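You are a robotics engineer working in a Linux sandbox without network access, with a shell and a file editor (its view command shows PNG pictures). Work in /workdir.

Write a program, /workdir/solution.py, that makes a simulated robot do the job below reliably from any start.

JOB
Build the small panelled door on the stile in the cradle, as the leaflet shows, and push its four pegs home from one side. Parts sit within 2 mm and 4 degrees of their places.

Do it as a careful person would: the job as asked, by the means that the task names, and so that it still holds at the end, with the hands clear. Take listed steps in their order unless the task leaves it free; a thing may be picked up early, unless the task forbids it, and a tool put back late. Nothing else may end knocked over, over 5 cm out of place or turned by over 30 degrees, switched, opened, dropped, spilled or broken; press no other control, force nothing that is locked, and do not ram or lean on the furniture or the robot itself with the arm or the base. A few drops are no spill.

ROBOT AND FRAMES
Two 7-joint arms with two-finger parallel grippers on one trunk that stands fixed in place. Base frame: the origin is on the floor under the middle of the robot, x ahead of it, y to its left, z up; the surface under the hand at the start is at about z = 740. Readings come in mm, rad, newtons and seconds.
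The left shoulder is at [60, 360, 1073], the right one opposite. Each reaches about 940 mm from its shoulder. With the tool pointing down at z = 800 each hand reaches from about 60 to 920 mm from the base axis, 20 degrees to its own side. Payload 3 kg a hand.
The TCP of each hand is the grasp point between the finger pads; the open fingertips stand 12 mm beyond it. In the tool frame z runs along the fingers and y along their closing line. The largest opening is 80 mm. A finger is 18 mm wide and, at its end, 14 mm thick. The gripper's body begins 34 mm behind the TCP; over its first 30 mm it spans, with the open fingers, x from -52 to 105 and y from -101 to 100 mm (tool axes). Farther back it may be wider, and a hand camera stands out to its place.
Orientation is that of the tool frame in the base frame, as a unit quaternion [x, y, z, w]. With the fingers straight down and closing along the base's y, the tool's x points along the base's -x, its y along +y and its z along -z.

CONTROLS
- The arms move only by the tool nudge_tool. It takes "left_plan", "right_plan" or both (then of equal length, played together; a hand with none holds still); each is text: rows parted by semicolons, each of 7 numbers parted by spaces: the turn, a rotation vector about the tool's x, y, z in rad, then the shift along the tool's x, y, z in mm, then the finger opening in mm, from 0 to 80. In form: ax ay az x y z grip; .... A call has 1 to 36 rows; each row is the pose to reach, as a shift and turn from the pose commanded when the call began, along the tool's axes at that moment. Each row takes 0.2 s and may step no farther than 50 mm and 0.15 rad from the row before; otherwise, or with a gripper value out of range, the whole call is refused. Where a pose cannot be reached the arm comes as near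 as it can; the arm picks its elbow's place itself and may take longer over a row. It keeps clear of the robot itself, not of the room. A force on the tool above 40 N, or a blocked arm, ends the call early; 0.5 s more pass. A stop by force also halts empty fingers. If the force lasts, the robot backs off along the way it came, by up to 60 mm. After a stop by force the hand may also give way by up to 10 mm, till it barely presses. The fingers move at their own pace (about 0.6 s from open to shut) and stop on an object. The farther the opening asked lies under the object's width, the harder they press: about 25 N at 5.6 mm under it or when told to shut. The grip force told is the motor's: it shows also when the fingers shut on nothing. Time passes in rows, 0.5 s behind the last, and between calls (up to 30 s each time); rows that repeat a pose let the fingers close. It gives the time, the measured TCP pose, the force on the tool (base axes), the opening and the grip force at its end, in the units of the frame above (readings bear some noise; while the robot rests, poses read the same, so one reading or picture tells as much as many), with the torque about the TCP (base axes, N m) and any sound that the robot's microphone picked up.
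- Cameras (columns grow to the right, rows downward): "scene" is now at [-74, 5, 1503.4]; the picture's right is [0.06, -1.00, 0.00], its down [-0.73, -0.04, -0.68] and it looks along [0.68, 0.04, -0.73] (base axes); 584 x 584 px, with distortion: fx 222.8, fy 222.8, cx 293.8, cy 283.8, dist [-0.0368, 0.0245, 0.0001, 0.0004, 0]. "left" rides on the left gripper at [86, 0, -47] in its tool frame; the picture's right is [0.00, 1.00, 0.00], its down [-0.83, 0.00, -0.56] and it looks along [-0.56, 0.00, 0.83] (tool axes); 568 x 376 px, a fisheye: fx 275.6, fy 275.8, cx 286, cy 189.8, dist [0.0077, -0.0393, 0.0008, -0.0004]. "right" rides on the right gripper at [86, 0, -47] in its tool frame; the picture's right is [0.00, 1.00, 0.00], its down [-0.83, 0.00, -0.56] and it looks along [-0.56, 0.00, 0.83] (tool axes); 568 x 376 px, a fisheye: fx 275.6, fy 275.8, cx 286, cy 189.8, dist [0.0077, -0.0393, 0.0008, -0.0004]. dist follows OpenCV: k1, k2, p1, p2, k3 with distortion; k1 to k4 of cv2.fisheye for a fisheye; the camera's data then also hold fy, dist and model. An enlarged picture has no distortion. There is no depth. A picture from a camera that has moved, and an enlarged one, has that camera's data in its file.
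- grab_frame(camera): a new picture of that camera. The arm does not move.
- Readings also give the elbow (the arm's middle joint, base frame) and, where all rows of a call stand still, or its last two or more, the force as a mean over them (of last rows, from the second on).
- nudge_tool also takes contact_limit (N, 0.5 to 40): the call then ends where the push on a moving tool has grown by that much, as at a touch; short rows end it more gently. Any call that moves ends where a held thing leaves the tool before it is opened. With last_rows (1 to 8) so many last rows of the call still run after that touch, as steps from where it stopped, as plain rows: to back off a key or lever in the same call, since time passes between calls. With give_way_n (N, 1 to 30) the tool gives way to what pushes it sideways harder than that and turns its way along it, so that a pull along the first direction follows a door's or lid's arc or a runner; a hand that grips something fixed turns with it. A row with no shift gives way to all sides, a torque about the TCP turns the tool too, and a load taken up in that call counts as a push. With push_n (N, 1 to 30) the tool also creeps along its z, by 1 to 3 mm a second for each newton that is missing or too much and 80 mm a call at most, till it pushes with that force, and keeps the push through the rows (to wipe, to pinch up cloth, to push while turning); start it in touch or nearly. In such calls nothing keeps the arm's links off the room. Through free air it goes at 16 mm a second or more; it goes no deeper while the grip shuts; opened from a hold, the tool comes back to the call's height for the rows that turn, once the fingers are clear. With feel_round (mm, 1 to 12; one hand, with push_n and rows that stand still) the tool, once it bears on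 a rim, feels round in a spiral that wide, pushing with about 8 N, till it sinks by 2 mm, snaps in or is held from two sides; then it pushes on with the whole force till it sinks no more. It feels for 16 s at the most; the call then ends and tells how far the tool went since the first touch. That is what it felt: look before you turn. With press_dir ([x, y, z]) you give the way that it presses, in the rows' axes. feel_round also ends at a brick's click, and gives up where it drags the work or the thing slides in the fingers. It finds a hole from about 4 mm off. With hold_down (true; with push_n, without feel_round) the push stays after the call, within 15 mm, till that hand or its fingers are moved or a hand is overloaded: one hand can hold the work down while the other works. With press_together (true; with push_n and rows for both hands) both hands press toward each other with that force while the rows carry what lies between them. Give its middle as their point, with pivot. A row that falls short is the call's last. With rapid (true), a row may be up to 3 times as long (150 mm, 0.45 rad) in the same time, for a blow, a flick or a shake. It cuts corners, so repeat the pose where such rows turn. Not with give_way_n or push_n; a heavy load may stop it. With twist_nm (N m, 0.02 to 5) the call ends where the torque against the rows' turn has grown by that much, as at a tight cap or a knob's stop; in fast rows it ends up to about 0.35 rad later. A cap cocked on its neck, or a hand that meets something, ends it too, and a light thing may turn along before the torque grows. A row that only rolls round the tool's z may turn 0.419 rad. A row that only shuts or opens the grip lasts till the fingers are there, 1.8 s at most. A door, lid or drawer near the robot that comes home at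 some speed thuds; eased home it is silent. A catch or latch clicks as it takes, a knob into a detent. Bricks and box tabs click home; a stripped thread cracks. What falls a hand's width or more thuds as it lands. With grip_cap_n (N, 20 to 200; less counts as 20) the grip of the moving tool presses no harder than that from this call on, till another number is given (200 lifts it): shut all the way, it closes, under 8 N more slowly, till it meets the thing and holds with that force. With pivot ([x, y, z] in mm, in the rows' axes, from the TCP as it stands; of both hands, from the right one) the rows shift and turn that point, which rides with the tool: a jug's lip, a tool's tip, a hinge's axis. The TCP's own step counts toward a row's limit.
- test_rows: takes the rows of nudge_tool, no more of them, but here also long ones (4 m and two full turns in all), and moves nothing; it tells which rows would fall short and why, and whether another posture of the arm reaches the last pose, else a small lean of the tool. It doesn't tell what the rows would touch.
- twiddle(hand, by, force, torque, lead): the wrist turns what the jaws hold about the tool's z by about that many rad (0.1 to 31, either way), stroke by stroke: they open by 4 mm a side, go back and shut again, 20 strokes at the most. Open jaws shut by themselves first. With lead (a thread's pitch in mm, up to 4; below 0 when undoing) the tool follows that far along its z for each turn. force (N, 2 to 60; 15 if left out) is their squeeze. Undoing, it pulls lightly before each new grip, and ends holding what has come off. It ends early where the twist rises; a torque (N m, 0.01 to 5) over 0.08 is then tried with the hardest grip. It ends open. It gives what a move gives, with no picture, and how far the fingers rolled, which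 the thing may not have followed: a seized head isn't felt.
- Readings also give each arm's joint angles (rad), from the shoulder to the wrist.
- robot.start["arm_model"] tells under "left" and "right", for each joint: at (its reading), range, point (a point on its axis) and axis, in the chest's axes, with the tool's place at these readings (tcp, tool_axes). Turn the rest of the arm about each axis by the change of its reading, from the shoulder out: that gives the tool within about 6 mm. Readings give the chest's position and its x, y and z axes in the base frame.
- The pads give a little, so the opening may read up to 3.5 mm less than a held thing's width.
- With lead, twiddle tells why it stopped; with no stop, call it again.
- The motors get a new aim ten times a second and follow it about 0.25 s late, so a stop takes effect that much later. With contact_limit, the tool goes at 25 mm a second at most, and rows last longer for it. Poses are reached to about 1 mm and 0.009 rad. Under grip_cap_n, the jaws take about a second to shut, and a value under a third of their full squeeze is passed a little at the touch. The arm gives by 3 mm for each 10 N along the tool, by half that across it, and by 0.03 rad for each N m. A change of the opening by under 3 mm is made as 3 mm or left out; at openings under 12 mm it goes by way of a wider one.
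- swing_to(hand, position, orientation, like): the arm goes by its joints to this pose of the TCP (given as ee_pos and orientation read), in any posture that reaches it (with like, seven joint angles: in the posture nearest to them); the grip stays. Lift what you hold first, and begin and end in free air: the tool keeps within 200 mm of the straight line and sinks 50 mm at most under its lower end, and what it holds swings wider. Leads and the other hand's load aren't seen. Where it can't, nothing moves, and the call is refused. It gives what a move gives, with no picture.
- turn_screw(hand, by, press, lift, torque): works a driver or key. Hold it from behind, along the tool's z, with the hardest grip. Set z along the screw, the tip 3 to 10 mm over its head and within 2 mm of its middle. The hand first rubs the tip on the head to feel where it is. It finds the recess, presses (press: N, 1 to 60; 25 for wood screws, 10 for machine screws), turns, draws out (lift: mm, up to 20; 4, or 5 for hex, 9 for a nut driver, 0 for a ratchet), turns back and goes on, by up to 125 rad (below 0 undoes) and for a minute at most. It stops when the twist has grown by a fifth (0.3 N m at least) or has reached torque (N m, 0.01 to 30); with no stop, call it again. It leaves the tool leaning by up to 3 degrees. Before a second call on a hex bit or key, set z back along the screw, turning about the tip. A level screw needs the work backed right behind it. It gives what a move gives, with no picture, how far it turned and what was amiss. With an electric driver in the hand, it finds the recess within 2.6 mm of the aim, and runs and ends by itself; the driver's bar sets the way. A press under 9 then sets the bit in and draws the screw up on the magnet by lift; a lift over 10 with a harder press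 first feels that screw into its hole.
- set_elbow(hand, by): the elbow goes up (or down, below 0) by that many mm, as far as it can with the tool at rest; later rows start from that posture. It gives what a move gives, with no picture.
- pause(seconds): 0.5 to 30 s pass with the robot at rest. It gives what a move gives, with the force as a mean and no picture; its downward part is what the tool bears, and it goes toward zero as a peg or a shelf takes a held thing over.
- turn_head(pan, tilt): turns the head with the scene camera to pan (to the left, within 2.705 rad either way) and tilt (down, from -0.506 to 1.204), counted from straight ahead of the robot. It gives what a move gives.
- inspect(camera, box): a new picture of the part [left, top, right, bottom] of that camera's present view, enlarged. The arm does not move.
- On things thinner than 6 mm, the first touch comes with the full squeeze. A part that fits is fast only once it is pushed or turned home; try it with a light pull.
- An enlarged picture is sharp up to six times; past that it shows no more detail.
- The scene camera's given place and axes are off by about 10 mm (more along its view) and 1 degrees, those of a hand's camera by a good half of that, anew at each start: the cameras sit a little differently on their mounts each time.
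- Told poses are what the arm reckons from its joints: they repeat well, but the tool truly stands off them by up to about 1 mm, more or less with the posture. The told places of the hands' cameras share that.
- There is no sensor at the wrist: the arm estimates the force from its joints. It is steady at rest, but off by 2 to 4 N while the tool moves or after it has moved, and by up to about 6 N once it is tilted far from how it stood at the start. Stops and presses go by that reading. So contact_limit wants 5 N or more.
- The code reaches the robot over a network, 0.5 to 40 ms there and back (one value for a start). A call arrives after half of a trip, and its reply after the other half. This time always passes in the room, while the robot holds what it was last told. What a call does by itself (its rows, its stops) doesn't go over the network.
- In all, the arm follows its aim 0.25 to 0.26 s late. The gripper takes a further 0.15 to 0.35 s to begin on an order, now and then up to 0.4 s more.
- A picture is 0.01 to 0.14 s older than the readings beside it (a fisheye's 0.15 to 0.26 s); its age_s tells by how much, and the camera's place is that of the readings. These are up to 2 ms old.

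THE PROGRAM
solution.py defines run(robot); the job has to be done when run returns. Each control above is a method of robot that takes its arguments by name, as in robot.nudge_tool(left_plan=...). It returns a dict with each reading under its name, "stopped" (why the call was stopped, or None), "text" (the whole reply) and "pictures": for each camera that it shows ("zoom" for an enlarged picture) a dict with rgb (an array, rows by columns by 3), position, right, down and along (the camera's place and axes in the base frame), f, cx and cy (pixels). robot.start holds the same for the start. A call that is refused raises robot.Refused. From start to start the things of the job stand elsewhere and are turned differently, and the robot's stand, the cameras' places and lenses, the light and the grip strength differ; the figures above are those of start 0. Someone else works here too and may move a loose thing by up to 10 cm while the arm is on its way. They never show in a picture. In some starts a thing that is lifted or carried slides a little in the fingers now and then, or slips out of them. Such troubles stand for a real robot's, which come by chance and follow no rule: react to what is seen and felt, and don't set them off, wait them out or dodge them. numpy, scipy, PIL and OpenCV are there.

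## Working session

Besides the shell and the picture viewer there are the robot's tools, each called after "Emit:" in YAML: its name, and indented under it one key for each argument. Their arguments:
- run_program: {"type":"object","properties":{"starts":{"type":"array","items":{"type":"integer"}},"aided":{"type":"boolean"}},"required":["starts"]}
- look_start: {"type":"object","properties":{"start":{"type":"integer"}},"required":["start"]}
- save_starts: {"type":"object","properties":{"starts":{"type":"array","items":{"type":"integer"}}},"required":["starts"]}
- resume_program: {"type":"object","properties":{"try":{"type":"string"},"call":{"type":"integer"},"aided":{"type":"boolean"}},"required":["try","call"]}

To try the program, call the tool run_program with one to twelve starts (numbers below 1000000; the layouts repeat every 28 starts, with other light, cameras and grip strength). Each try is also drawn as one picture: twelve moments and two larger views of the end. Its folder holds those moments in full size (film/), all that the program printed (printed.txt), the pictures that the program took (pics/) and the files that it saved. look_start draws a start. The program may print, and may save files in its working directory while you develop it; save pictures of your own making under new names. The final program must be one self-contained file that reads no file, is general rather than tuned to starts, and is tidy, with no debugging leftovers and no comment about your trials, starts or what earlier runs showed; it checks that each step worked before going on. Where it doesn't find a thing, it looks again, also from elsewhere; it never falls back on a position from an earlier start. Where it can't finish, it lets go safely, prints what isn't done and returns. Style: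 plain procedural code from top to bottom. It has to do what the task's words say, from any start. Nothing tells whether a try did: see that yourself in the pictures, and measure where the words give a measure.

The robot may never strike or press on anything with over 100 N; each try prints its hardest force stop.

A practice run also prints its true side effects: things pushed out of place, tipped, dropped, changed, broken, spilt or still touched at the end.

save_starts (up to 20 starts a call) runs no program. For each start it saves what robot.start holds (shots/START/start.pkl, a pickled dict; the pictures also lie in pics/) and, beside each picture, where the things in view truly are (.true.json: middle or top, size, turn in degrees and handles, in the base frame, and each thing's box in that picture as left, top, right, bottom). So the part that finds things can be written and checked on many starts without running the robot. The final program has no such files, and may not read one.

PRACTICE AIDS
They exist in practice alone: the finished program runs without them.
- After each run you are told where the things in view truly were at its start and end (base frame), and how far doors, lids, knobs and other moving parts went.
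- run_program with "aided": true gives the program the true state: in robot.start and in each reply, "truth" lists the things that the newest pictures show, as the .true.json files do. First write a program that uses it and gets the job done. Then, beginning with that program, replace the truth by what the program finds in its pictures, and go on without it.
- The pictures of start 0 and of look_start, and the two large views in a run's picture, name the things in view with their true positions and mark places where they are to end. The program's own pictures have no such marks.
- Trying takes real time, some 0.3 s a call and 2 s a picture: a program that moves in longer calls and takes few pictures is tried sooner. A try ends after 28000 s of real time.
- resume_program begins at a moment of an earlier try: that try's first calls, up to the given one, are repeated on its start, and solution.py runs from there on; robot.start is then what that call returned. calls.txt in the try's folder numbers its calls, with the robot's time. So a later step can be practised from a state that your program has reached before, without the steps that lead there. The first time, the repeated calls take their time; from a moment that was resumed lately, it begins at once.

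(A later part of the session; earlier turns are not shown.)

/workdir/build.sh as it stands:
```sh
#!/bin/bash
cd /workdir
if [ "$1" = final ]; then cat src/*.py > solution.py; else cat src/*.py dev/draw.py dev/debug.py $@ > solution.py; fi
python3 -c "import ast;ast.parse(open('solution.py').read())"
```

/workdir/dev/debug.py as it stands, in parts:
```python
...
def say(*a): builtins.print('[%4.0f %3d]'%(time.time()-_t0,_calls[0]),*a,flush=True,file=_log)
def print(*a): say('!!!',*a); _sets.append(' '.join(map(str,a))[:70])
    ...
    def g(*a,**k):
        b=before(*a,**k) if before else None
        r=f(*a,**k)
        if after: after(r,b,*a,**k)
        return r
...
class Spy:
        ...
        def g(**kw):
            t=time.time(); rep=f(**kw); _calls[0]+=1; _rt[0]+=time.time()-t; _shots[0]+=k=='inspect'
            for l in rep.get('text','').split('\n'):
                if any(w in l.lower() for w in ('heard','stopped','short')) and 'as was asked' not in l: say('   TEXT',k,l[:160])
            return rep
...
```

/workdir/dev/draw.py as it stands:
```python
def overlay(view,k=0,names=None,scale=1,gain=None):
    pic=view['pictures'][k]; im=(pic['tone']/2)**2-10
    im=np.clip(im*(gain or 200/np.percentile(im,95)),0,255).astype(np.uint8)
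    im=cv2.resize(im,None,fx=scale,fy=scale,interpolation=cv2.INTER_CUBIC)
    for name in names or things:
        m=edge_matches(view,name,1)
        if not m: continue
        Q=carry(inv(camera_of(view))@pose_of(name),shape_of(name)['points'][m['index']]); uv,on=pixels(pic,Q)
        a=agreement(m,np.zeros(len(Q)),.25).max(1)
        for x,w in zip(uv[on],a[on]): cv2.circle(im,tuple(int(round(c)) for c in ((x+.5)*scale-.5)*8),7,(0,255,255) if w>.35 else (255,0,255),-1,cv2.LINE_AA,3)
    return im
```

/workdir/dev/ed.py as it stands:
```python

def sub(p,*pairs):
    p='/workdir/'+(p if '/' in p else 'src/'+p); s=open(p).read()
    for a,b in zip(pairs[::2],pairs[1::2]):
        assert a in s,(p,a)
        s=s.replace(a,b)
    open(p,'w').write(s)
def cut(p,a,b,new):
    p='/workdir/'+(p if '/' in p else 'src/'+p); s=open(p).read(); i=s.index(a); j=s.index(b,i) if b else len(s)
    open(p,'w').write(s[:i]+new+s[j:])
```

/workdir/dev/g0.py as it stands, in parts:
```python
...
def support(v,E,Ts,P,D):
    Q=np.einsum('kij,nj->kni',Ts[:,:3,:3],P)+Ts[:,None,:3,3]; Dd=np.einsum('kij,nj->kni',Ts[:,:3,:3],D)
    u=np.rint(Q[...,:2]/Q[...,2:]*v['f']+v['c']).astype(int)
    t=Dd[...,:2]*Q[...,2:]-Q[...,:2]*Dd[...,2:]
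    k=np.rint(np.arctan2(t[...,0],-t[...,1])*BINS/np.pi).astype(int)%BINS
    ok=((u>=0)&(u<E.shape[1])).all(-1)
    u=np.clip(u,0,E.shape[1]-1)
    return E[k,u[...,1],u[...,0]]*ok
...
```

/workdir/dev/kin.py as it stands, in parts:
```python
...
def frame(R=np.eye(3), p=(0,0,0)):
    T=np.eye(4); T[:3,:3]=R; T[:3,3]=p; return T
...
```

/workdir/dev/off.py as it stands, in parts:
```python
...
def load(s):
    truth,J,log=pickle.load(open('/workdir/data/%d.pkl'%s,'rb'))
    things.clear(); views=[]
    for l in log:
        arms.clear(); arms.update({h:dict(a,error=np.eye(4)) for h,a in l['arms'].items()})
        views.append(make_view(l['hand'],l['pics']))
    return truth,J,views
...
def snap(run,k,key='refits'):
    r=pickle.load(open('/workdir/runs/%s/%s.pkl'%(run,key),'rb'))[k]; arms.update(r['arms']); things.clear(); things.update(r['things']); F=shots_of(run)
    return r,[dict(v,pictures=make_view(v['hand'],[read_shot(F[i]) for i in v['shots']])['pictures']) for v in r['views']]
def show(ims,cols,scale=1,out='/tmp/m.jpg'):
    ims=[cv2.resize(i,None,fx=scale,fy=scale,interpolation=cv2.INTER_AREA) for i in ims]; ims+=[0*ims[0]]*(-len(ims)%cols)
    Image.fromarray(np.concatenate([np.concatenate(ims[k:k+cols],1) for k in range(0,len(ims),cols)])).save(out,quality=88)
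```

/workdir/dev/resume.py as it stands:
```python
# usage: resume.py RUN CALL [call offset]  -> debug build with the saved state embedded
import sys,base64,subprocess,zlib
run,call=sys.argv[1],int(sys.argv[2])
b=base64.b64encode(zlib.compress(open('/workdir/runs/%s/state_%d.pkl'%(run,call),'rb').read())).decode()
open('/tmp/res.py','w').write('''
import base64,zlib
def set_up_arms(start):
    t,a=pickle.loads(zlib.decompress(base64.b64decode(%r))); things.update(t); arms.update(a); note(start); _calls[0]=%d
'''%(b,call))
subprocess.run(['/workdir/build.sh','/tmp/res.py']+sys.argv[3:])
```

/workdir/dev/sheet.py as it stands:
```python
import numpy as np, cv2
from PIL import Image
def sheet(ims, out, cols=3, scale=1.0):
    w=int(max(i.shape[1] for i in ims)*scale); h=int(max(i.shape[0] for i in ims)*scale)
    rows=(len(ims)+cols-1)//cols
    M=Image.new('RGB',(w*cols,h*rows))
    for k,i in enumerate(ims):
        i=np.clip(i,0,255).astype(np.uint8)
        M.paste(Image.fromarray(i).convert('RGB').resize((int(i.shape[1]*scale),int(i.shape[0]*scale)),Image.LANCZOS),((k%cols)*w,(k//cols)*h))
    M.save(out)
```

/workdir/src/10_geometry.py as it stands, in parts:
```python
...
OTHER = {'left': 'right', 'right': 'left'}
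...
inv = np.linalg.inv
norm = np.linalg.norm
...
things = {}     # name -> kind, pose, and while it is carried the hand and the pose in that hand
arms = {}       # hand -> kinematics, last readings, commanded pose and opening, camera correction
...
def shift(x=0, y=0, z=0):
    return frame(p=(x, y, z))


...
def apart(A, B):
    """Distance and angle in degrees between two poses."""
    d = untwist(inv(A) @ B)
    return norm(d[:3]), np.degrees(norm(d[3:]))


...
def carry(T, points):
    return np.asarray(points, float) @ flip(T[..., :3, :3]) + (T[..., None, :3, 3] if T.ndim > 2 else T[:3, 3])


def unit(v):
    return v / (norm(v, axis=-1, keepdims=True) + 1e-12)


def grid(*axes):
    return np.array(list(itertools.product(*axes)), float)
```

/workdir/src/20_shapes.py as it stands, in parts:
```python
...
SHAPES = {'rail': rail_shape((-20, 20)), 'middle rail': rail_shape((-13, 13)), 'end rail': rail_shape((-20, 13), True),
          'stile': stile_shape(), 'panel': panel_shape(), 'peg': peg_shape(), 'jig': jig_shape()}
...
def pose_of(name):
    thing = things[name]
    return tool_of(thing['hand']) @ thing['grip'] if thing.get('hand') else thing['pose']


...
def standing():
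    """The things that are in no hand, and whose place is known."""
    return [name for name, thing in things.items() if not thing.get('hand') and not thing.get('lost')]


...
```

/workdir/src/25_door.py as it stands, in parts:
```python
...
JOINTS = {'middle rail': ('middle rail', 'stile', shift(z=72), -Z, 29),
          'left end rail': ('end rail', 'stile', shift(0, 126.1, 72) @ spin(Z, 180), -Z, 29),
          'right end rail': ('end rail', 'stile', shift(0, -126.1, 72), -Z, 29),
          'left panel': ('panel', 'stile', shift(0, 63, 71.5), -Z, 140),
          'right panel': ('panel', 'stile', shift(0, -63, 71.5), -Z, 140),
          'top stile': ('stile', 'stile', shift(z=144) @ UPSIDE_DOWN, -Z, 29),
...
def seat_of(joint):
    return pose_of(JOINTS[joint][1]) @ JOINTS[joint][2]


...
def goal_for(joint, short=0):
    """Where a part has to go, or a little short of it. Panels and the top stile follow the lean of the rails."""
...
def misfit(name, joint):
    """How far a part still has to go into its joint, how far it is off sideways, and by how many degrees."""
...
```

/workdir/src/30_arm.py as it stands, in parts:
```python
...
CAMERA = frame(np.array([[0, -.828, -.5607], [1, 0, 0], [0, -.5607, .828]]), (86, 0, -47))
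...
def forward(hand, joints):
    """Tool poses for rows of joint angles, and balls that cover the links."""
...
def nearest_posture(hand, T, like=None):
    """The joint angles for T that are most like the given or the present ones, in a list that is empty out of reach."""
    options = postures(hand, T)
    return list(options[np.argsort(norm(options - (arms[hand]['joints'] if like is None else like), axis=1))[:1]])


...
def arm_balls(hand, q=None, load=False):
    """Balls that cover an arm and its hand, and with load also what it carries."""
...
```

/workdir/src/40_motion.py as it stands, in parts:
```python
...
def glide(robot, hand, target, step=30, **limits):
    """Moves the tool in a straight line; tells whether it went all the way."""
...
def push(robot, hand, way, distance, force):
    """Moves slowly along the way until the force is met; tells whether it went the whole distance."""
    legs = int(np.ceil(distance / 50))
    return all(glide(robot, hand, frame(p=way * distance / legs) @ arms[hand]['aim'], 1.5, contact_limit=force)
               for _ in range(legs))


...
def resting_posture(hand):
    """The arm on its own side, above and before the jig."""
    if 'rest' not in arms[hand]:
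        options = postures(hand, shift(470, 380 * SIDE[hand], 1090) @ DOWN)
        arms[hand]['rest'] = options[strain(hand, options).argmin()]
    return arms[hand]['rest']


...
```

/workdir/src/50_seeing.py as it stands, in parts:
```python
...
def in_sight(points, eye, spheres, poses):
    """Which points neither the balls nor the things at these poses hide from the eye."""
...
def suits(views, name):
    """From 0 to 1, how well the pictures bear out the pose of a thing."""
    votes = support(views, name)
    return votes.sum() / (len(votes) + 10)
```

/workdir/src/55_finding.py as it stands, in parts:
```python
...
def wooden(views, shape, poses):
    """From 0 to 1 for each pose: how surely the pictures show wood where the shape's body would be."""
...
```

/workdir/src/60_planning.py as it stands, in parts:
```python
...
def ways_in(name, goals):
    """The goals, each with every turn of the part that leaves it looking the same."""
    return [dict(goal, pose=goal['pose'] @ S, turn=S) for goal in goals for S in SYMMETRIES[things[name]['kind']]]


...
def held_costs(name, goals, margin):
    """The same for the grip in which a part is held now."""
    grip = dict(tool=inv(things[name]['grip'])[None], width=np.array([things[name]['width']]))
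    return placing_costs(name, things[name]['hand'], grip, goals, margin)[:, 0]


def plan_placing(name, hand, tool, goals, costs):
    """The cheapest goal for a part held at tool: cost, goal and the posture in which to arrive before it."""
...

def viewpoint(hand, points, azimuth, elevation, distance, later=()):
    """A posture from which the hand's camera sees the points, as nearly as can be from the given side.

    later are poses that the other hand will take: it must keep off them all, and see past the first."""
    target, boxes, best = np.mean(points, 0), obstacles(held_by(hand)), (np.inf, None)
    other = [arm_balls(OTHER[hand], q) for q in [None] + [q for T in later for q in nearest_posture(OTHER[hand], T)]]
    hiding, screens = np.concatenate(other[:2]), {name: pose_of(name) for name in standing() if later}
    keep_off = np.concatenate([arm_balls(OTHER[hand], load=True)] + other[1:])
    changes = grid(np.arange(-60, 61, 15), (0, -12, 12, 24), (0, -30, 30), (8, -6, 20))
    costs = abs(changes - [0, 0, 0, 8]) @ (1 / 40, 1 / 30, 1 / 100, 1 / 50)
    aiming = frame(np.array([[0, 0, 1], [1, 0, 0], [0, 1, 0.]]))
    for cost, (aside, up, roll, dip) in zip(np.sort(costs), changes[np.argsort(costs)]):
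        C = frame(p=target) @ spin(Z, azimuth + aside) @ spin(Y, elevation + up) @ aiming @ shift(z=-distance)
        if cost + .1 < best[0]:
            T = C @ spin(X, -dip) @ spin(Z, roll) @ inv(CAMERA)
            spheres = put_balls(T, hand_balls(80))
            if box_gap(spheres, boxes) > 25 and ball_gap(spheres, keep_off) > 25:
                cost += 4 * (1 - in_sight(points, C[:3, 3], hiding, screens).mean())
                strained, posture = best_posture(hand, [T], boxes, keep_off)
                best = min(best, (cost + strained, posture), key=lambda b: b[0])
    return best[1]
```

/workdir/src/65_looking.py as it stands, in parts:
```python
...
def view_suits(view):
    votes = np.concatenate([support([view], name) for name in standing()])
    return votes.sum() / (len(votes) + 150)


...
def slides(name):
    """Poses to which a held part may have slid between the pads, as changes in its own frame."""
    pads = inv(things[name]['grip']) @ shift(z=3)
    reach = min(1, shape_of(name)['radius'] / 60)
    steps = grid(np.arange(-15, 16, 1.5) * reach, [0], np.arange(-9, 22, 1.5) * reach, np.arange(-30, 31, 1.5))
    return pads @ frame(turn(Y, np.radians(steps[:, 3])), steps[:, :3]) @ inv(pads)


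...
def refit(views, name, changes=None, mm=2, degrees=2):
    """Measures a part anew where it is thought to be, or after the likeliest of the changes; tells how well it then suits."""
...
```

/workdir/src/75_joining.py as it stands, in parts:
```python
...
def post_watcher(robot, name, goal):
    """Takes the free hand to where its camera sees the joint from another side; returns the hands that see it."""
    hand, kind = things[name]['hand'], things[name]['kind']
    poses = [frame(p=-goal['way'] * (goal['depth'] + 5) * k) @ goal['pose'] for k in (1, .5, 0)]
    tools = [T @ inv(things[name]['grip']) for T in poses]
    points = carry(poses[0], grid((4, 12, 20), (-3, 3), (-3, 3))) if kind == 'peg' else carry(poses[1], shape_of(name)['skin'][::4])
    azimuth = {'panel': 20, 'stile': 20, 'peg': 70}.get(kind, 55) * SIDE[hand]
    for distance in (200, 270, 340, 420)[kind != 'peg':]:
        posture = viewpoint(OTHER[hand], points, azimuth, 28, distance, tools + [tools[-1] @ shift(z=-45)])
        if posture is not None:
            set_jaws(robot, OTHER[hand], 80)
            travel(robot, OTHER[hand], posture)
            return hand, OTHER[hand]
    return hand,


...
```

View /tmp/m.png

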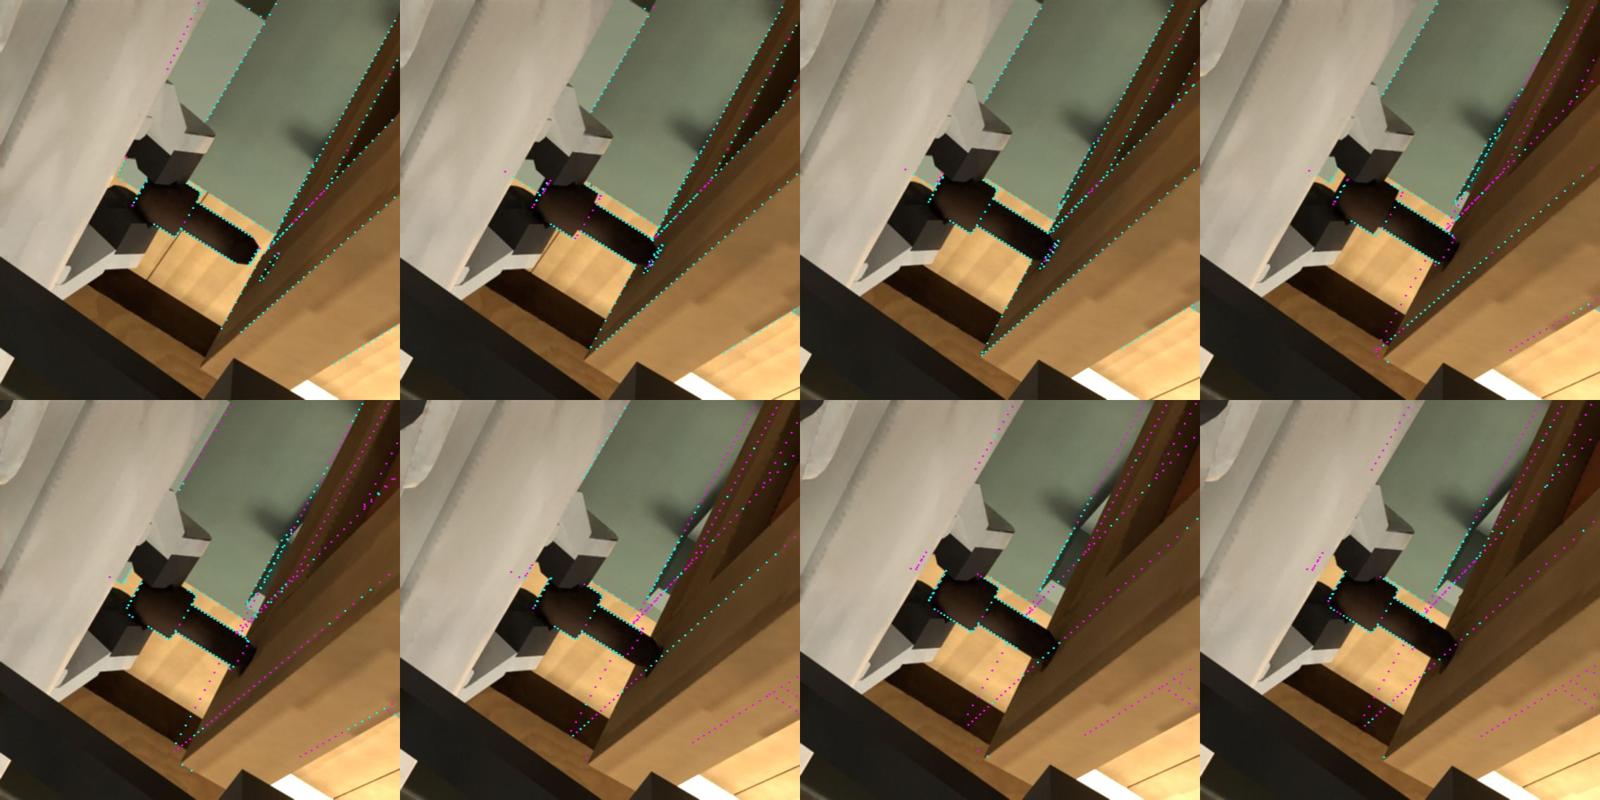

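```bash
cd /workdir && cat > /tmp/z.py <<'E'
exec(open('/workdir/dev/off.py').read())
ims=[]
for k in (0,1,2,3):
    r,views=snap('042_start19',k); name=r['name']
    refit(views,name,slides(name))
    print(misfit(name,'upper right peg'),carry(pose_of(name),21*X)-seat_of('upper right peg')[:3,3])
    a=overlay(views[1],1,scale=3,gain=3.5)[840:1340,850:1350]; b=overlay(views[1],1,names=['stile'],scale=3,gain=3.5)[840:1340,850:1350]
    ims.append((a,b))
show([i[0] for i in ims]+[i[1] for i in ims],4)
E
ls runs/042_start19/pics | head -3; python3 /tmp/z.py
```

```text
744_zoom.json
744_zoom.png
745_zoom.json
(np.float64(25.966128055850074), np.float64(0.3732714343307573), np.float64(0.16985918933535893)) [-4.97  0.39 -0.07]
(np.float64(20.968878492464654), np.float64(0.251550679553887), np.float64(0.8980541440690707)) [ 0.03  0.27 -0.12]
(np.float64(21.001320875136727), np.float64(0.8333870064551001), np.float64(0.9169936981747484)) [-0.   -0.08 -0.61]
(np.float64(17.808626815573806), np.float64(1.7894334447301983), np.float64(0.2348764555944578)) [ 3.19 -1.19 -1.24]
```

View /tmp/m.jpg

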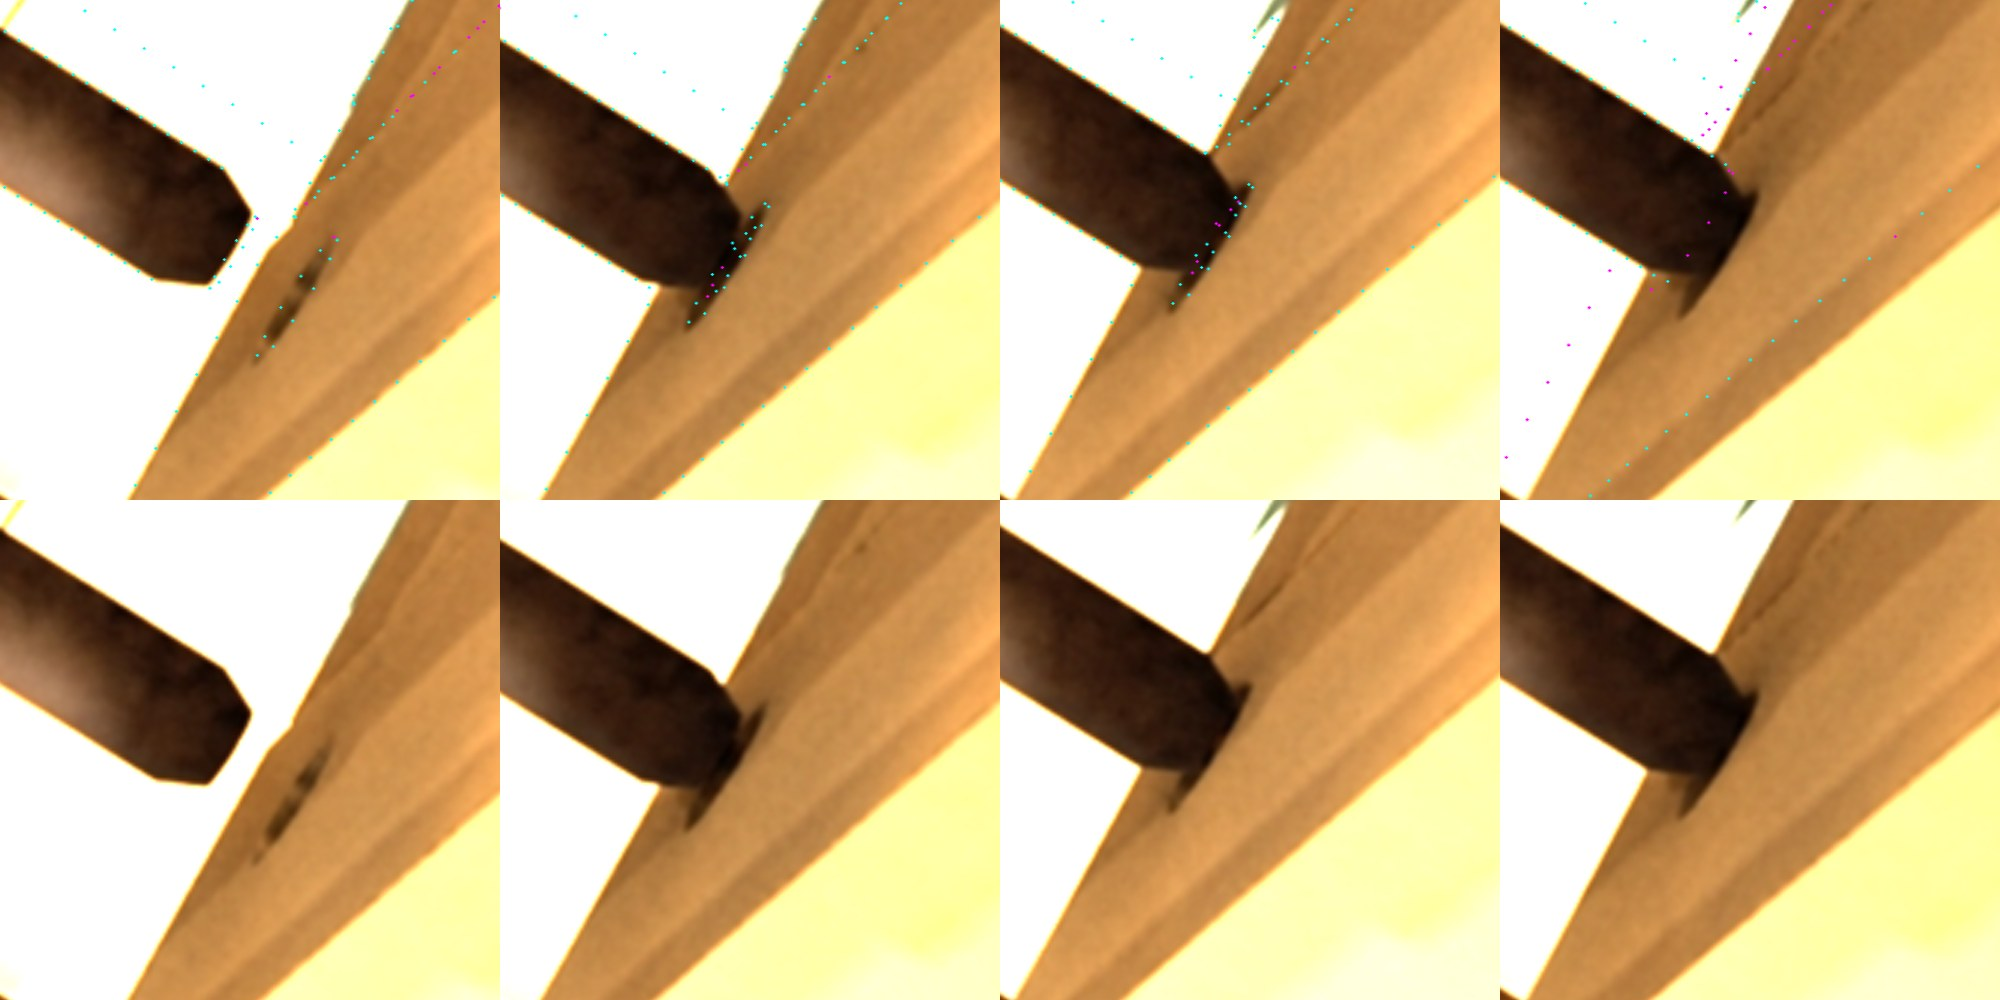

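```bash
cd /workdir && cat > dev/x_peg.py <<'E'

def _run(robot):
    set_up_arms(robot.start)
    a=arms['right']; a['aim']=A=a['pose']
    for dy,dz in [(1.5,1.5),(1.5,0),(0,1.5),(3,1.5),(1.5,3),(3,0),(.7,.7),(1.5,-1.5),(-1.5,1.5),(3,3),(0,3),(0,0),(-1.5,0),(0,-1.5),(-1.5,-1.5)]:
        glide(robot,'right',shift(0,dy,dz)@A,2); p=a['pose'][:3,3]-A[:3,3]
        ok=push(robot,'right',X,14,6); say('probe',dy,dz,p,ok,a['pose'][:3,3]-A[:3,3],a['force'])
        glide(robot,'right',shift(0,dy,dz)@A,3)
E
python3 dev/resume.py 041_start19 692 dev/x_peg.py
```

```text
(no output)
```

Emit:
resume_program:
  try: "041_start19"
  call: 692

```text
start 19: the program ran to its end; ended at 851 s after 45 calls; force stops 0; side effects: panel door peg3 is still touched; picture: runs/043_start19/film.png
truly, at the start (base frame, mm): end rail middle [849.0, 274.0, 763.0], turned -84.0 degrees; end rail middle [744.0, 188.0, 795.0], turned -94.0 degrees; middle rail middle [811.0, 233.0, 779.0], turned -118.0 degrees; raised panel middle [820.0, -310.0, 812.0], turned -90.0 degrees; raised panel middle [895.0, -310.0, 812.0], turned -90.0 degrees; grooved stile middle [672.0, -10.0, 772.0], turned -90.0 degrees; door peg middle [723.0, -255.0, 792.0], turned -90.0 degrees; door peg middle [723.0, -295.0, 792.0], turned -90.0 degrees; door peg middle [723.0, -335.0, 792.0], turned -90.0 degrees; door peg middle [723.0, -375.0, 792.0], turned -90.0 degrees; grooved stile middle [790.0, -20.0, 796.0], turned -90.0 degrees
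truly, at the end (base frame, mm): end rail middle [790.0, 106.0, 868.0], turned -90.0 degrees; end rail middle [790.0, -146.0, 868.0], turned 90.0 degrees; middle rail middle [790.0, -20.0, 868.0], turned 90.0 degrees; raised panel middle [790.0, -83.0, 868.0], turned -90.0 degrees; raised panel middle [790.0, 43.0, 868.0], turned 90.0 degrees; grooved stile middle [790.0, -20.0, 940.0], turned 90.0 degrees; door peg middle [782.0, -146.0, 801.0], turned -91.0 degrees; door peg middle [756.0, -148.0, 933.0], turned -90.0 degrees; grooved stile middle [790.0, -20.0, 796.0], turned -90.0 degrees; door jig board middle [790.0, -20.0, 772.0], turned -90.0 degrees; door leaflet middle [1078.0, 210.0, 873.0], turned -90.0 degrees
fitted 9 proud [0.4, 0.8, 0.6, 0.3, 0.3, 0.0, 0.1, 0.1, 0.4] [] 0
```

```bash
cd /workdir && grep probe runs/043_start19/log.txt
```

```text
[   6 694] probe 1.5 1.5 [0.4 1.3 1.5] True [14.5  0.9  1.2] [-1.3  2.3  0.1]
[  16 697] probe 1.5 0 [ 0.2  1.  -0.5] False [12.   1.3  0.4] [-3.6  1.3  1. ]
[  25 700] probe 0 1.5 [ 0.8 -0.7  1.6] True [14.4  0.1  1.6] [-3.1  2.   1.6]
[  34 703] probe 3 1.5 [0.6 3.3 0.9] True [14.   2.4  1.4] [-3.8 -0.8  0.9]
[  44 706] probe 1.5 3 [0.  1.  2.5] True [14.3  1.   2.3] [-1.6  0.9 -0.7]
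[  55 709] probe 3 0 [1.  2.6 0.3] False [12.   2.7  0.1] [-3.8  0.7  0.9]
[  65 712] probe 0.7 0.7 [0.2 0.3 0.2] True [14.9  0.4  0.5] [-1.8  0.8 -0.7]
[  77 715] probe 1.5 -1.5 [ 0.6  0.9 -1.7] False [12.1  1.2 -1.8] [-2.6  0.3  1.4]
[  89 718] probe -1.5 1.5 [ 1.  -1.7  1.2] False [12.3 -1.6  1.5] [-2.2  0.7  1.6]
[ 100 721] probe 3 3 [0.6 3.  3.1] True [12.6  2.8  2.9] [-6.1 -0.2  0.7]
[ 110 724] probe 0 3 [ 0.3 -0.4  2.4] True [14.2 -0.2  2.5] [-1.9  1.5  0.4]
[ 119 727] probe 0 0 [ 0.7 -0.5  0.2] True [13.7 -0.6  0.2] [-3.5  0.1  3. ]
[ 128 730] probe -1.5 0 [ 0.4 -1.7 -0.1] True [12.8 -1.9  0.4] [-4.9  0.1  1.3]
[ 138 733] probe 0 -1.5 [ 0.7 -0.5 -2. ] True [12.6 -0.1 -1.6] [-6.7 -0.5  1. ]
[ 147 736] probe -1.5 -1.5 [-0.1 -2.3 -1.9] True [13.2 -1.6 -1.2] [-5.9  1.2  1.4]
```

```bash
cd /workdir && grep -h -E '!!!|thud' runs/0{1[6-9],2,3,4}*/log.txt | cut -c12- | sed 's/rail [123]/rail/' | sort | uniq -c | sort -rn | head -40; grep -l -E 'slipped|thud' runs/*/log.txt
```

```text
     18 !!! the door is built and pegged
     12 !!! the far panel would not go in
      9 !!! there is no grip on the middle rail
      9 !!! the rail is not where it was
      6 !!! the left arm stopped on its way: None
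      5 !!! there is no grip on the end rail
      5 !!! the rail slipped out of the jaws
      4 !!! there is no grip on the rail
      4 !!! there is no grip on the peg
      4 !!! the near panel would not go in
      4  !!! not found: rail
      3    TEXT swing_to heard: thud
      2 !!! there is no way to pass on the rail
      2 !!! the rail sticks to another rail
      2 !!! the rail is wedged in the rail 3
      2 !!! the left arm stopped on its way: stopped (right hand): the held thing left the tool; the commanded pose is now the measured one
      2 !!! the grooves of the rail do not suit this joint
      2 !!! not in place: middle rail, left end rail, right end rail, left panel, right panel, top stile, lower left peg, lower right peg, upper left peg, upper right peg
      2 !!! not in place: left panel, top stile, lower left peg, lower right peg, upper left peg, upper right peg
      2 !!! not in place: left panel, right panel, top stile, lower left peg, lower right peg, upper left peg, upper right peg
      1 !!! the right arm would not swing: it found no way there; nothing moved
      1 !!! the rails would not come apart
      1 !!! the rail was not seen to slide
      1 !!! the rail has moved
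      1 !!! the peg 4 would not go in
      1 !!! the peg 4 does not stand in its joint
      1 !!! the left arm stopped on its way: stopped (left hand): the held thing left the tool; the commanded pose is now the measured one
      1 !!! the left arm stopped on its way: stopped (left hand): the force on the tool passed its limit at 48 N (the readings are from after the stop); the commanded pose is now the measured one
      1 !!! the jaws did not close on the rail
      1 !!! the hand met something on its way to the rail
      1 !!! the far panel has slid in the jaws
      1 !!! not in place: upper right peg
      1 !!! not in place: right panel
      1 !!! not in place: left panel
      1 !!! not in place: left end rail, left panel, right panel, top stile, lower left peg, lower right peg, upper left peg, upper right peg
      1 !!! not found: rail
      1 !!! no free way for the right arm
      1 !!! no free way for the left arm
      1  !!! there is no grip on the end rail
      1  !!! the door is built and pegged
runs/017_start6/log.txt
runs/019_start12/log.txt
runs/021_start9/log.txt
runs/034_start9/log.txt
runs/041_start19/log.txt
```

```bash
cd /workdir && cat > /tmp/z.py <<'E'
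exec(open('/workdir/dev/off.py').read())
ims=[]
P=pickle.load(open('/workdir/runs/041_start19/state_867.pkl','rb'))[0]['peg 4']
print(P['pose'])
for k in (1,5):
    r,views=snap('041_start19',k,'finds')
    things['peg 4']=dict(P)
    print(r['centre'],[ (len(support([v],'peg 4')),suits([v],'peg 4').round(2),view_suits(v).round(2)) for v in views],wooden(views,SHAPES['peg'],P['pose'][None]))
    ims+=[overlay(v,0) for v in views]
show(ims,4,.85)
E
python3 /tmp/z.py
```

```text
[[  -0.71    0.66   -0.26  726.09]
 [  -0.71   -0.65    0.27 -196.37]
 [   0.      0.38    0.93  759.77]
 [   0.      0.      0.      1.  ]]
[ 777.94 -146.36  770.  ] [(97, np.float64(0.19), np.float64(0.41)), (110, np.float64(0.32), np.float64(0.45)), (101, np.float64(0.11), np.float64(0.35)), (100, np.float64(0.26), np.float64(0.5))] [0.]
[ 531.97 -350.75  760.92] [(98, np.float64(0.33), np.float64(0.52)), (156, np.float64(0.72), np.float64(0.63)), (100, np.float64(0.21), np.float64(0.39)), (158, np.float64(0.21), np.float64(0.51))] [0.]
```

View /tmp/m.jpg

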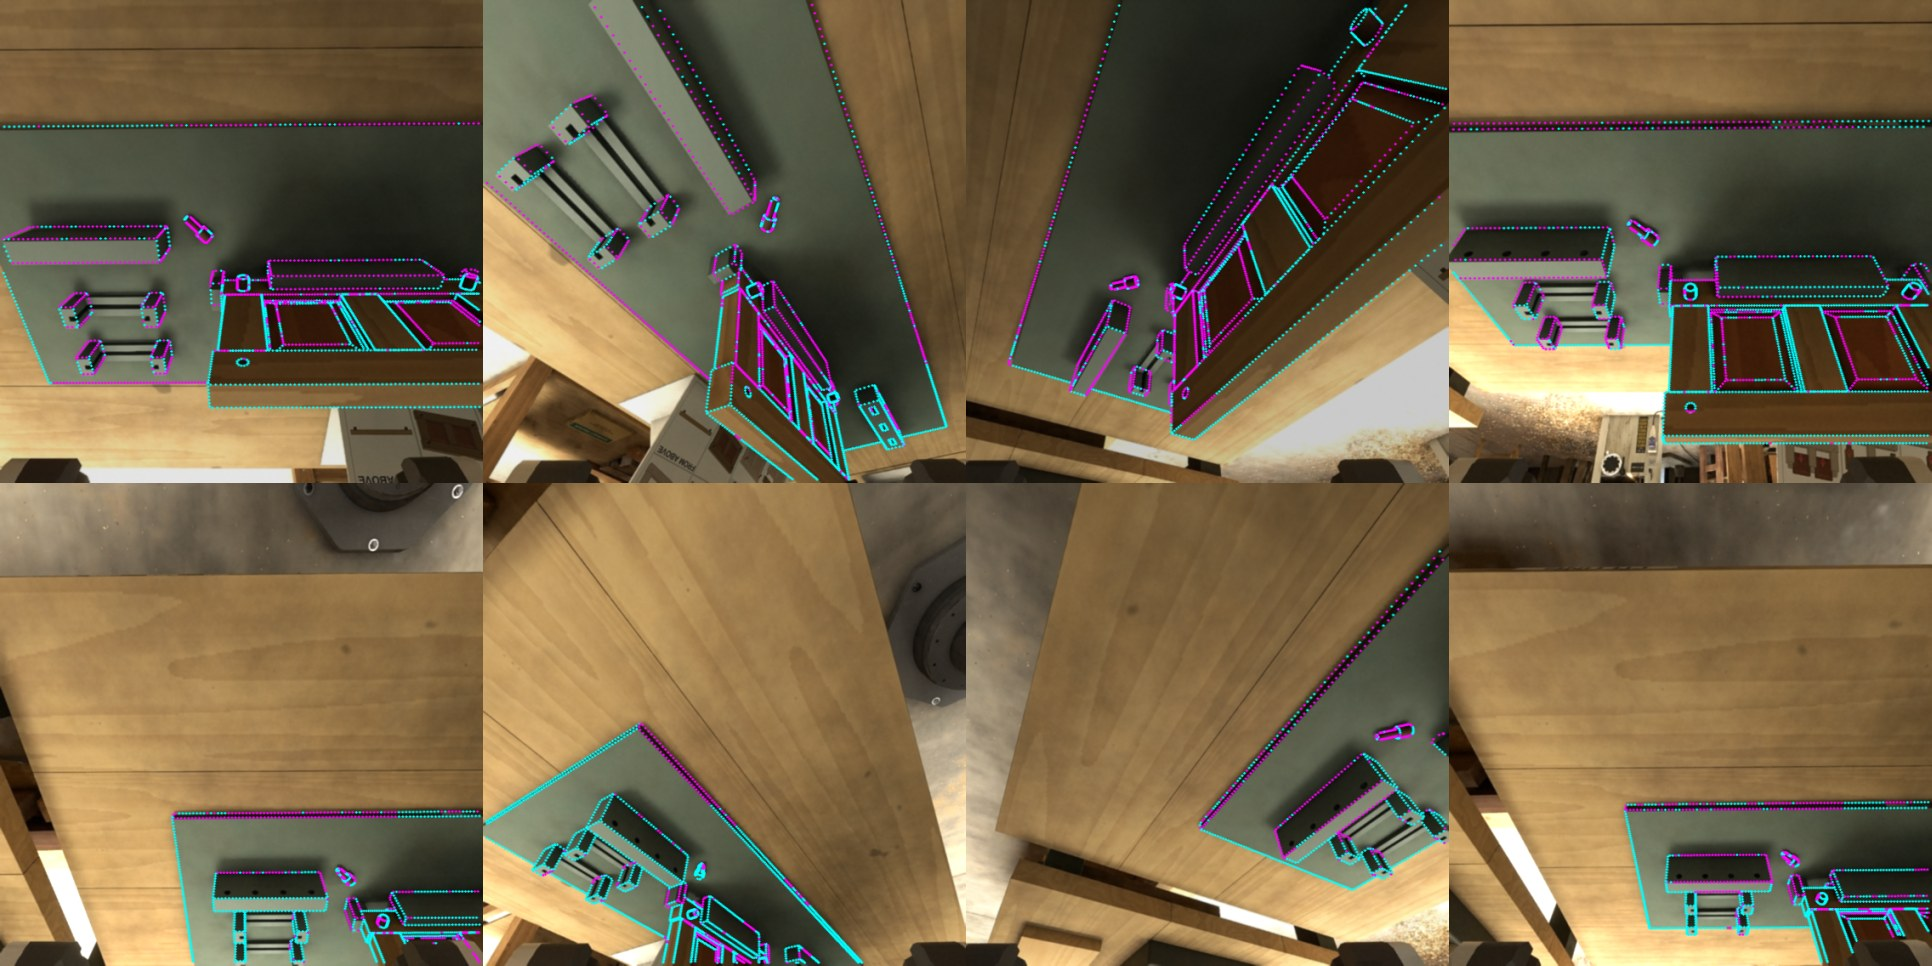

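```bash
cd /workdir && python3 - <<'E'
exec(open('/workdir/dev/ed.py').read())
sub('60_planning.py',
'def viewpoint(hand, points, azimuth, elevation, distance, later=()):','def viewpoint(hand, points, azimuth, elevation, distance, later=(), along=None):',
'''it must keep off them all, and see past the first."""''','''it must keep off them all, and see past the first.
    along is a line that the view should not stray far from."""''',
'(0, -12, 12, 24), (0, -30, 30)','(0, -12, 12, 24) + (-24,) * (along is not None), (0, -30, 30)',
'''        if cost + .1 < best[0]:
            T = C @''','''        cost += 0 if along is None else 8 * max(0, .65 - abs(C[:3, 2] @ along))
        if cost + .1 < best[0]:
            T = C @''')
sub('75_joining.py',
'''    for distance in (200, 270, 340, 420)[kind != 'peg':]:
        posture = viewpoint(OTHER[hand], points, azimuth, 28, distance, tools + [tools[-1] @ shift(z=-45)])''',
'''    closing = tools[0][:3, 1] if kind == 'peg' else None     # a peg's tilt between the pads shows only along this line
    for distance in (200, 270, 340, 420)[kind != 'peg':]:
        posture = viewpoint(OTHER[hand], points, azimuth, 28, distance, tools + [tools[-1] @ shift(z=-45)], closing)''')
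E
cat > dev/t15.py <<'E'
exec(open('/workdir/dev/off.py').read())
set_jaws=lambda *a:None
def travel(robot,hand,q): arms[hand]['joints']=q; arms[hand]['pose']=forward(hand,q)[0]
def sight(name,hand,joint):
    C=arms[OTHER[hand]]['pose']@CAMERA; g=goal_for(joint); P=frame(p=-26*g['way'])@g['pose']; T=P@inv(things[name]['grip'])
    pts=carry(P,grid((4,12,20),(-3,3),(-3,3))); s=pts.mean(0)-C[:3,3]
    q=nearest_posture(hand,T)
    return '%.2f d%3.0f vis %.2f'%(abs(unit(s)@T[:3,1]),norm(s),in_sight(pts,C[:3,3],arm_balls(hand,q[0] if q else None),{n:pose_of(n) for n in standing()}).mean()),unit(s)
for f in sorted(glob.glob('/workdir/runs/0[234]*/refits.pkl')):
    seen=set()
    for r in pickle.load(open(f,'rb')):
        name=r['name']
        if 'peg' in name and len(r['views'])==2 and r['things'][name].get('hand') and name not in seen:
            seen.add(name); arms.update(r['arms']); things.clear(); things.update(r['things']); hand=things[name]['hand']
            joint=min([j for j in JOINTS if 'peg' in j],key=lambda j:apart(seat_of(j),pose_of(name))[0])
            a=sight(name,hand,joint); travel(0,OTHER[hand],resting_posture(OTHER[hand]))
            e=post_watcher(None,name,goal_for(joint)); b=sight(name,hand,joint)
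            if float(a[0][:4])<.6 or float(b[0][:4])<.6 or float(b[0][-4:])<.7: print(f.split('/')[3],joint,hand,arms[hand]['pose'][:3,2],a[0],'->',*b,len(e))
E
python3 dev/t15.py
```

```text
020_start13 upper right peg right [ 0.48 -0.75 -0.45] 0.38 d270 vis 1.00 -> 0.38 d270 vis 1.00 [ 0.21 -0.58 -0.79] 2
020_start28 upper right peg right [ 0.48 -0.76 -0.45] 0.38 d271 vis 1.00 -> 0.38 d270 vis 1.00 [ 0.21 -0.58 -0.79] 2
020_start29 upper right peg right [ 0.48 -0.76 -0.44] 0.39 d270 vis 1.00 -> 0.39 d270 vis 1.00 [ 0.21 -0.58 -0.79] 2
020_start30 upper right peg right [ 0.45 -0.76 -0.47] 0.37 d270 vis 1.00 -> 0.37 d270 vis 1.00 [ 0.21 -0.58 -0.79] 2
020_start31 lower right peg right [ 0.87 -0.18 -0.46] 0.59 d271 vis 1.00 -> 0.59 d270 vis 1.00 [ 0.3  -0.83 -0.47] 2
020_start34 lower right peg right [ 0.86 -0.19 -0.48] 0.59 d270 vis 1.00 -> 0.59 d270 vis 1.00 [ 0.3  -0.83 -0.47] 2
020_start34 upper left peg right [ 0.5  -0.59 -0.63] 0.31 d271 vis 1.00 -> 0.67 d270 vis 1.00 [ 0.09 -0.99 -0.07] 2
020_start35 lower left peg left [ 0.86  0.25 -0.45] 0.50 d270 vis 1.00 -> 0.66 d270 vis 1.00 [ 0.33  0.9  -0.28] 2
020_start35 upper right peg right [ 0.47 -0.64 -0.61] 0.46 d270 vis 0.50 -> 0.46 d270 vis 0.50 [-0.17 -0.95 -0.28] 2
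034_start9 upper right peg right [ 0.48 -0.76 -0.44] 0.40 d270 vis 1.00 -> 0.40 d270 vis 1.00 [ 0.21 -0.58 -0.79] 2
036_start15 lower left peg left [ 0.82  0.28 -0.49] 0.55 d270 vis 1.00 -> 0.55 d270 vis 1.00 [ 0.55  0.79 -0.28] 2
036_start15 upper right peg right [ 0.43 -0.63 -0.65] 0.49 d270 vis 0.50 -> 0.49 d270 vis 0.50 [-0.17 -0.95 -0.28] 2
036_start37 upper left peg right [ 0.47  0.01 -0.88] 0.74 d200 vis 0.17 -> 0.91 d200 vis 0.67 [-0.42 -0.9  -0.07] 2
038_start14 lower right peg right [ 0.84 -0.31 -0.43] 0.47 d269 vis 1.00 -> 0.62 d270 vis 0.92 [ 0.57 -0.82 -0.07] 2
038_start14 upper right peg right [ 0.48  0.24 -0.84] 0.91 d199 vis 0.00 -> 0.91 d200 vis 0.00 [-0.41 -0.87 -0.28] 2
038_start22 upper right peg right [ 0.47 -0.63 -0.62] 0.47 d271 vis 0.33 -> 0.47 d270 vis 0.50 [-0.17 -0.95 -0.28] 2
038_start22 upper left peg right [ 0.49 -0.   -0.87] 0.74 d200 vis 0.17 -> 0.90 d200 vis 0.67 [-0.42 -0.9  -0.07] 2
038_start25 lower right peg right [ 0.87 -0.2  -0.46] 0.57 d270 vis 1.00 -> 0.57 d270 vis 1.00 [ 0.3  -0.83 -0.47] 2
038_start25 upper right peg right [ 0.5   0.22 -0.84] 0.92 d201 vis 0.00 -> 0.92 d200 vis 0.00 [-0.41 -0.87 -0.28] 2
041_start17 lower right peg right [ 0.86 -0.2  -0.47] 0.58 d270 vis 1.00 -> 0.58 d270 vis 1.00 [ 0.3  -0.83 -0.47] 2
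041_start18 lower right peg right [ 0.86 -0.19 -0.47] 0.58 d270 vis 1.00 -> 0.58 d270 vis 1.00 [ 0.3  -0.83 -0.47] 2
041_start18 upper right peg right [ 0.48 -0.62 -0.63] 0.48 d270 vis 0.50 -> 0.48 d270 vis 0.50 [-0.17 -0.95 -0.28] 2
041_start18 upper left peg right [ 0.5  -0.   -0.86] 0.74 d200 vis 0.17 -> 0.91 d200 vis 0.67 [-0.42 -0.9  -0.07] 2
041_start19 lower right peg right [ 0.86 -0.2  -0.47] 0.58 d270 vis 1.00 -> 0.58 d270 vis 1.00 [ 0.3  -0.83 -0.47] 2
041_start19 upper right peg right [ 0.49 -0.61 -0.62] 0.29 d270 vis 1.00 -> 0.30 d270 vis 1.00 [ 0.08 -0.88 -0.47] 2
041_start20 lower right peg right [ 0.86 -0.18 -0.48] 0.59 d270 vis 1.00 -> 0.59 d270 vis 1.00 [ 0.3  -0.83 -0.47] 2
041_start20 upper right peg right [ 0.47 -0.63 -0.62] 0.47 d270 vis 0.50 -> 0.47 d270 vis 0.50 [-0.17 -0.95 -0.28] 2
042_start19 upper right peg right [ 0.5  -0.61 -0.62] 0.29 d270 vis 1.00 -> 0.49 d270 vis 1.00 [ 0.08 -0.96 -0.28] 2
```

```bash
cd /workdir && cat > /tmp/z.py <<'E'
exec(open('/workdir/dev/off.py').read())
for f in sorted(glob.glob('/workdir/runs/0[234]*/refits.pkl'))[::2]:
    seen=set()
    for r in pickle.load(open(f,'rb')):
        name=r['name']
        if 'peg' in name and len(r['views'])==2 and r['things'][name].get('hand') and name not in seen:
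            seen.add(name); arms.update(r['arms']); things.clear(); things.update(r['things']); hand=things[name]['hand']
            joint=min([j for j in JOINTS if 'peg' in j],key=lambda j:apart(seat_of(j),pose_of(name))[0])
            if 'upper' not in joint: continue
            goals=ways_in(name,[goal_for(joint)]); c=held_costs(name,goals,.8); tool=inv(things[name]['grip'])
            out=[]
            for k,g in enumerate(goals):
                z=(g['pose']@tool)[:3,2]
                if z[2]<0: out.append((round(z[1],2),round(float(plan_placing(name,hand,tool,[g],c[k:k+1])[0]),1)))
            print(f.split('/')[3],round(pose_of('jig')[1,3]),joint,hand,[o[1] for o in sorted(out)])
E
python3 /tmp/z.py
```

```text
020_start13 79 upper right peg right [inf, inf, 0.9, 0.7, 0.7, 0.7, 0.7, 0.7, 0.7, 0.8, 1.1, 1.8]
020_start13 80 upper left peg right [inf, inf, inf, inf, inf, inf, inf, inf, 0.8, 0.7, 1.3, inf]
020_start29 30 upper right peg right [inf, 1.1, 0.7, 0.7, 0.7, 0.7, 0.7, 0.8, 0.9, 1.0, 1.7, inf]
020_start29 31 upper left peg right [inf, inf, inf, inf, inf, 1.3, 0.7, 0.7, 0.7, 1.2, inf, inf]
020_start31 -70 upper left peg right [inf, inf, inf, 0.9, 0.8, 0.8, 0.8, 0.8, 0.8, 1.2, inf, inf]
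020_start31 -70 upper right peg right [inf, 1.1, 0.8, 0.8, 0.8, 0.8, 0.8, 0.9, 1.0, 1.1, 1.8, inf]
020_start35 79 upper right peg right [inf, 1.5, 0.7, 0.7, 0.7, 0.7, 0.7, 0.7, 0.8, 0.9, 1.5, 1.8]
020_start35 80 upper left peg right [inf, inf, inf, inf, inf, inf, inf, 0.8, 0.8, 1.3, inf, inf]
036_start15 79 upper right peg right [inf, inf, 0.8, 0.7, 0.7, 0.7, 0.7, 0.6, 0.7, 0.8, 0.9, 1.7]
036_start15 80 upper left peg right [inf, inf, inf, inf, inf, inf, 1.8, 0.9, 0.9, 1.4, inf, inf]
036_start37 -20 upper left peg right [inf, inf, inf, inf, inf, 1.0, 0.7, 0.7, 0.7, 0.7, 1.5, inf]
036_start37 -20 upper right peg right [inf, inf, 0.7, 0.7, 0.7, 0.7, 0.7, 0.7, 0.8, 0.9, 1.0, 1.9]
038_start22 -20 upper right peg right [inf, 1.2, 0.8, 0.7, 0.7, 0.7, 0.7, 0.8, 0.9, 1.0, 1.7, inf]
038_start22 -20 upper left peg right [inf, inf, inf, inf, 1.0, 0.8, 0.8, 0.8, 0.8, 1.4, inf, inf]
041_start16 30 upper right peg right [inf, 1.1, 0.7, 0.7, 0.7, 0.7, 0.7, 0.7, 0.8, 0.9, 1.6, 2.0]
041_start16 30 upper left peg right [inf, inf, inf, inf, inf, inf, 1.1, 0.6, 0.6, 0.6, 1.3, inf]
041_start18 -21 upper right peg right [inf, inf, 0.8, 0.7, 0.7, 0.7, 0.7, 0.7, 0.7, 0.9, 1.0, 1.8]
041_start18 -21 upper left peg right [inf, inf, inf, inf, 1.0, 0.8, 0.8, 0.8, 0.8, 1.6, inf, inf]
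041_start20 -21 upper left peg right [inf, inf, inf, inf, inf, 1.2, 1.0, 1.0, 1.0, 1.0, 1.5, inf]
041_start20 -21 upper right peg right [inf, 1.1, 0.7, 0.7, 0.7, 0.7, 0.7, 0.8, 0.9, 1.0, 1.7, inf]
```

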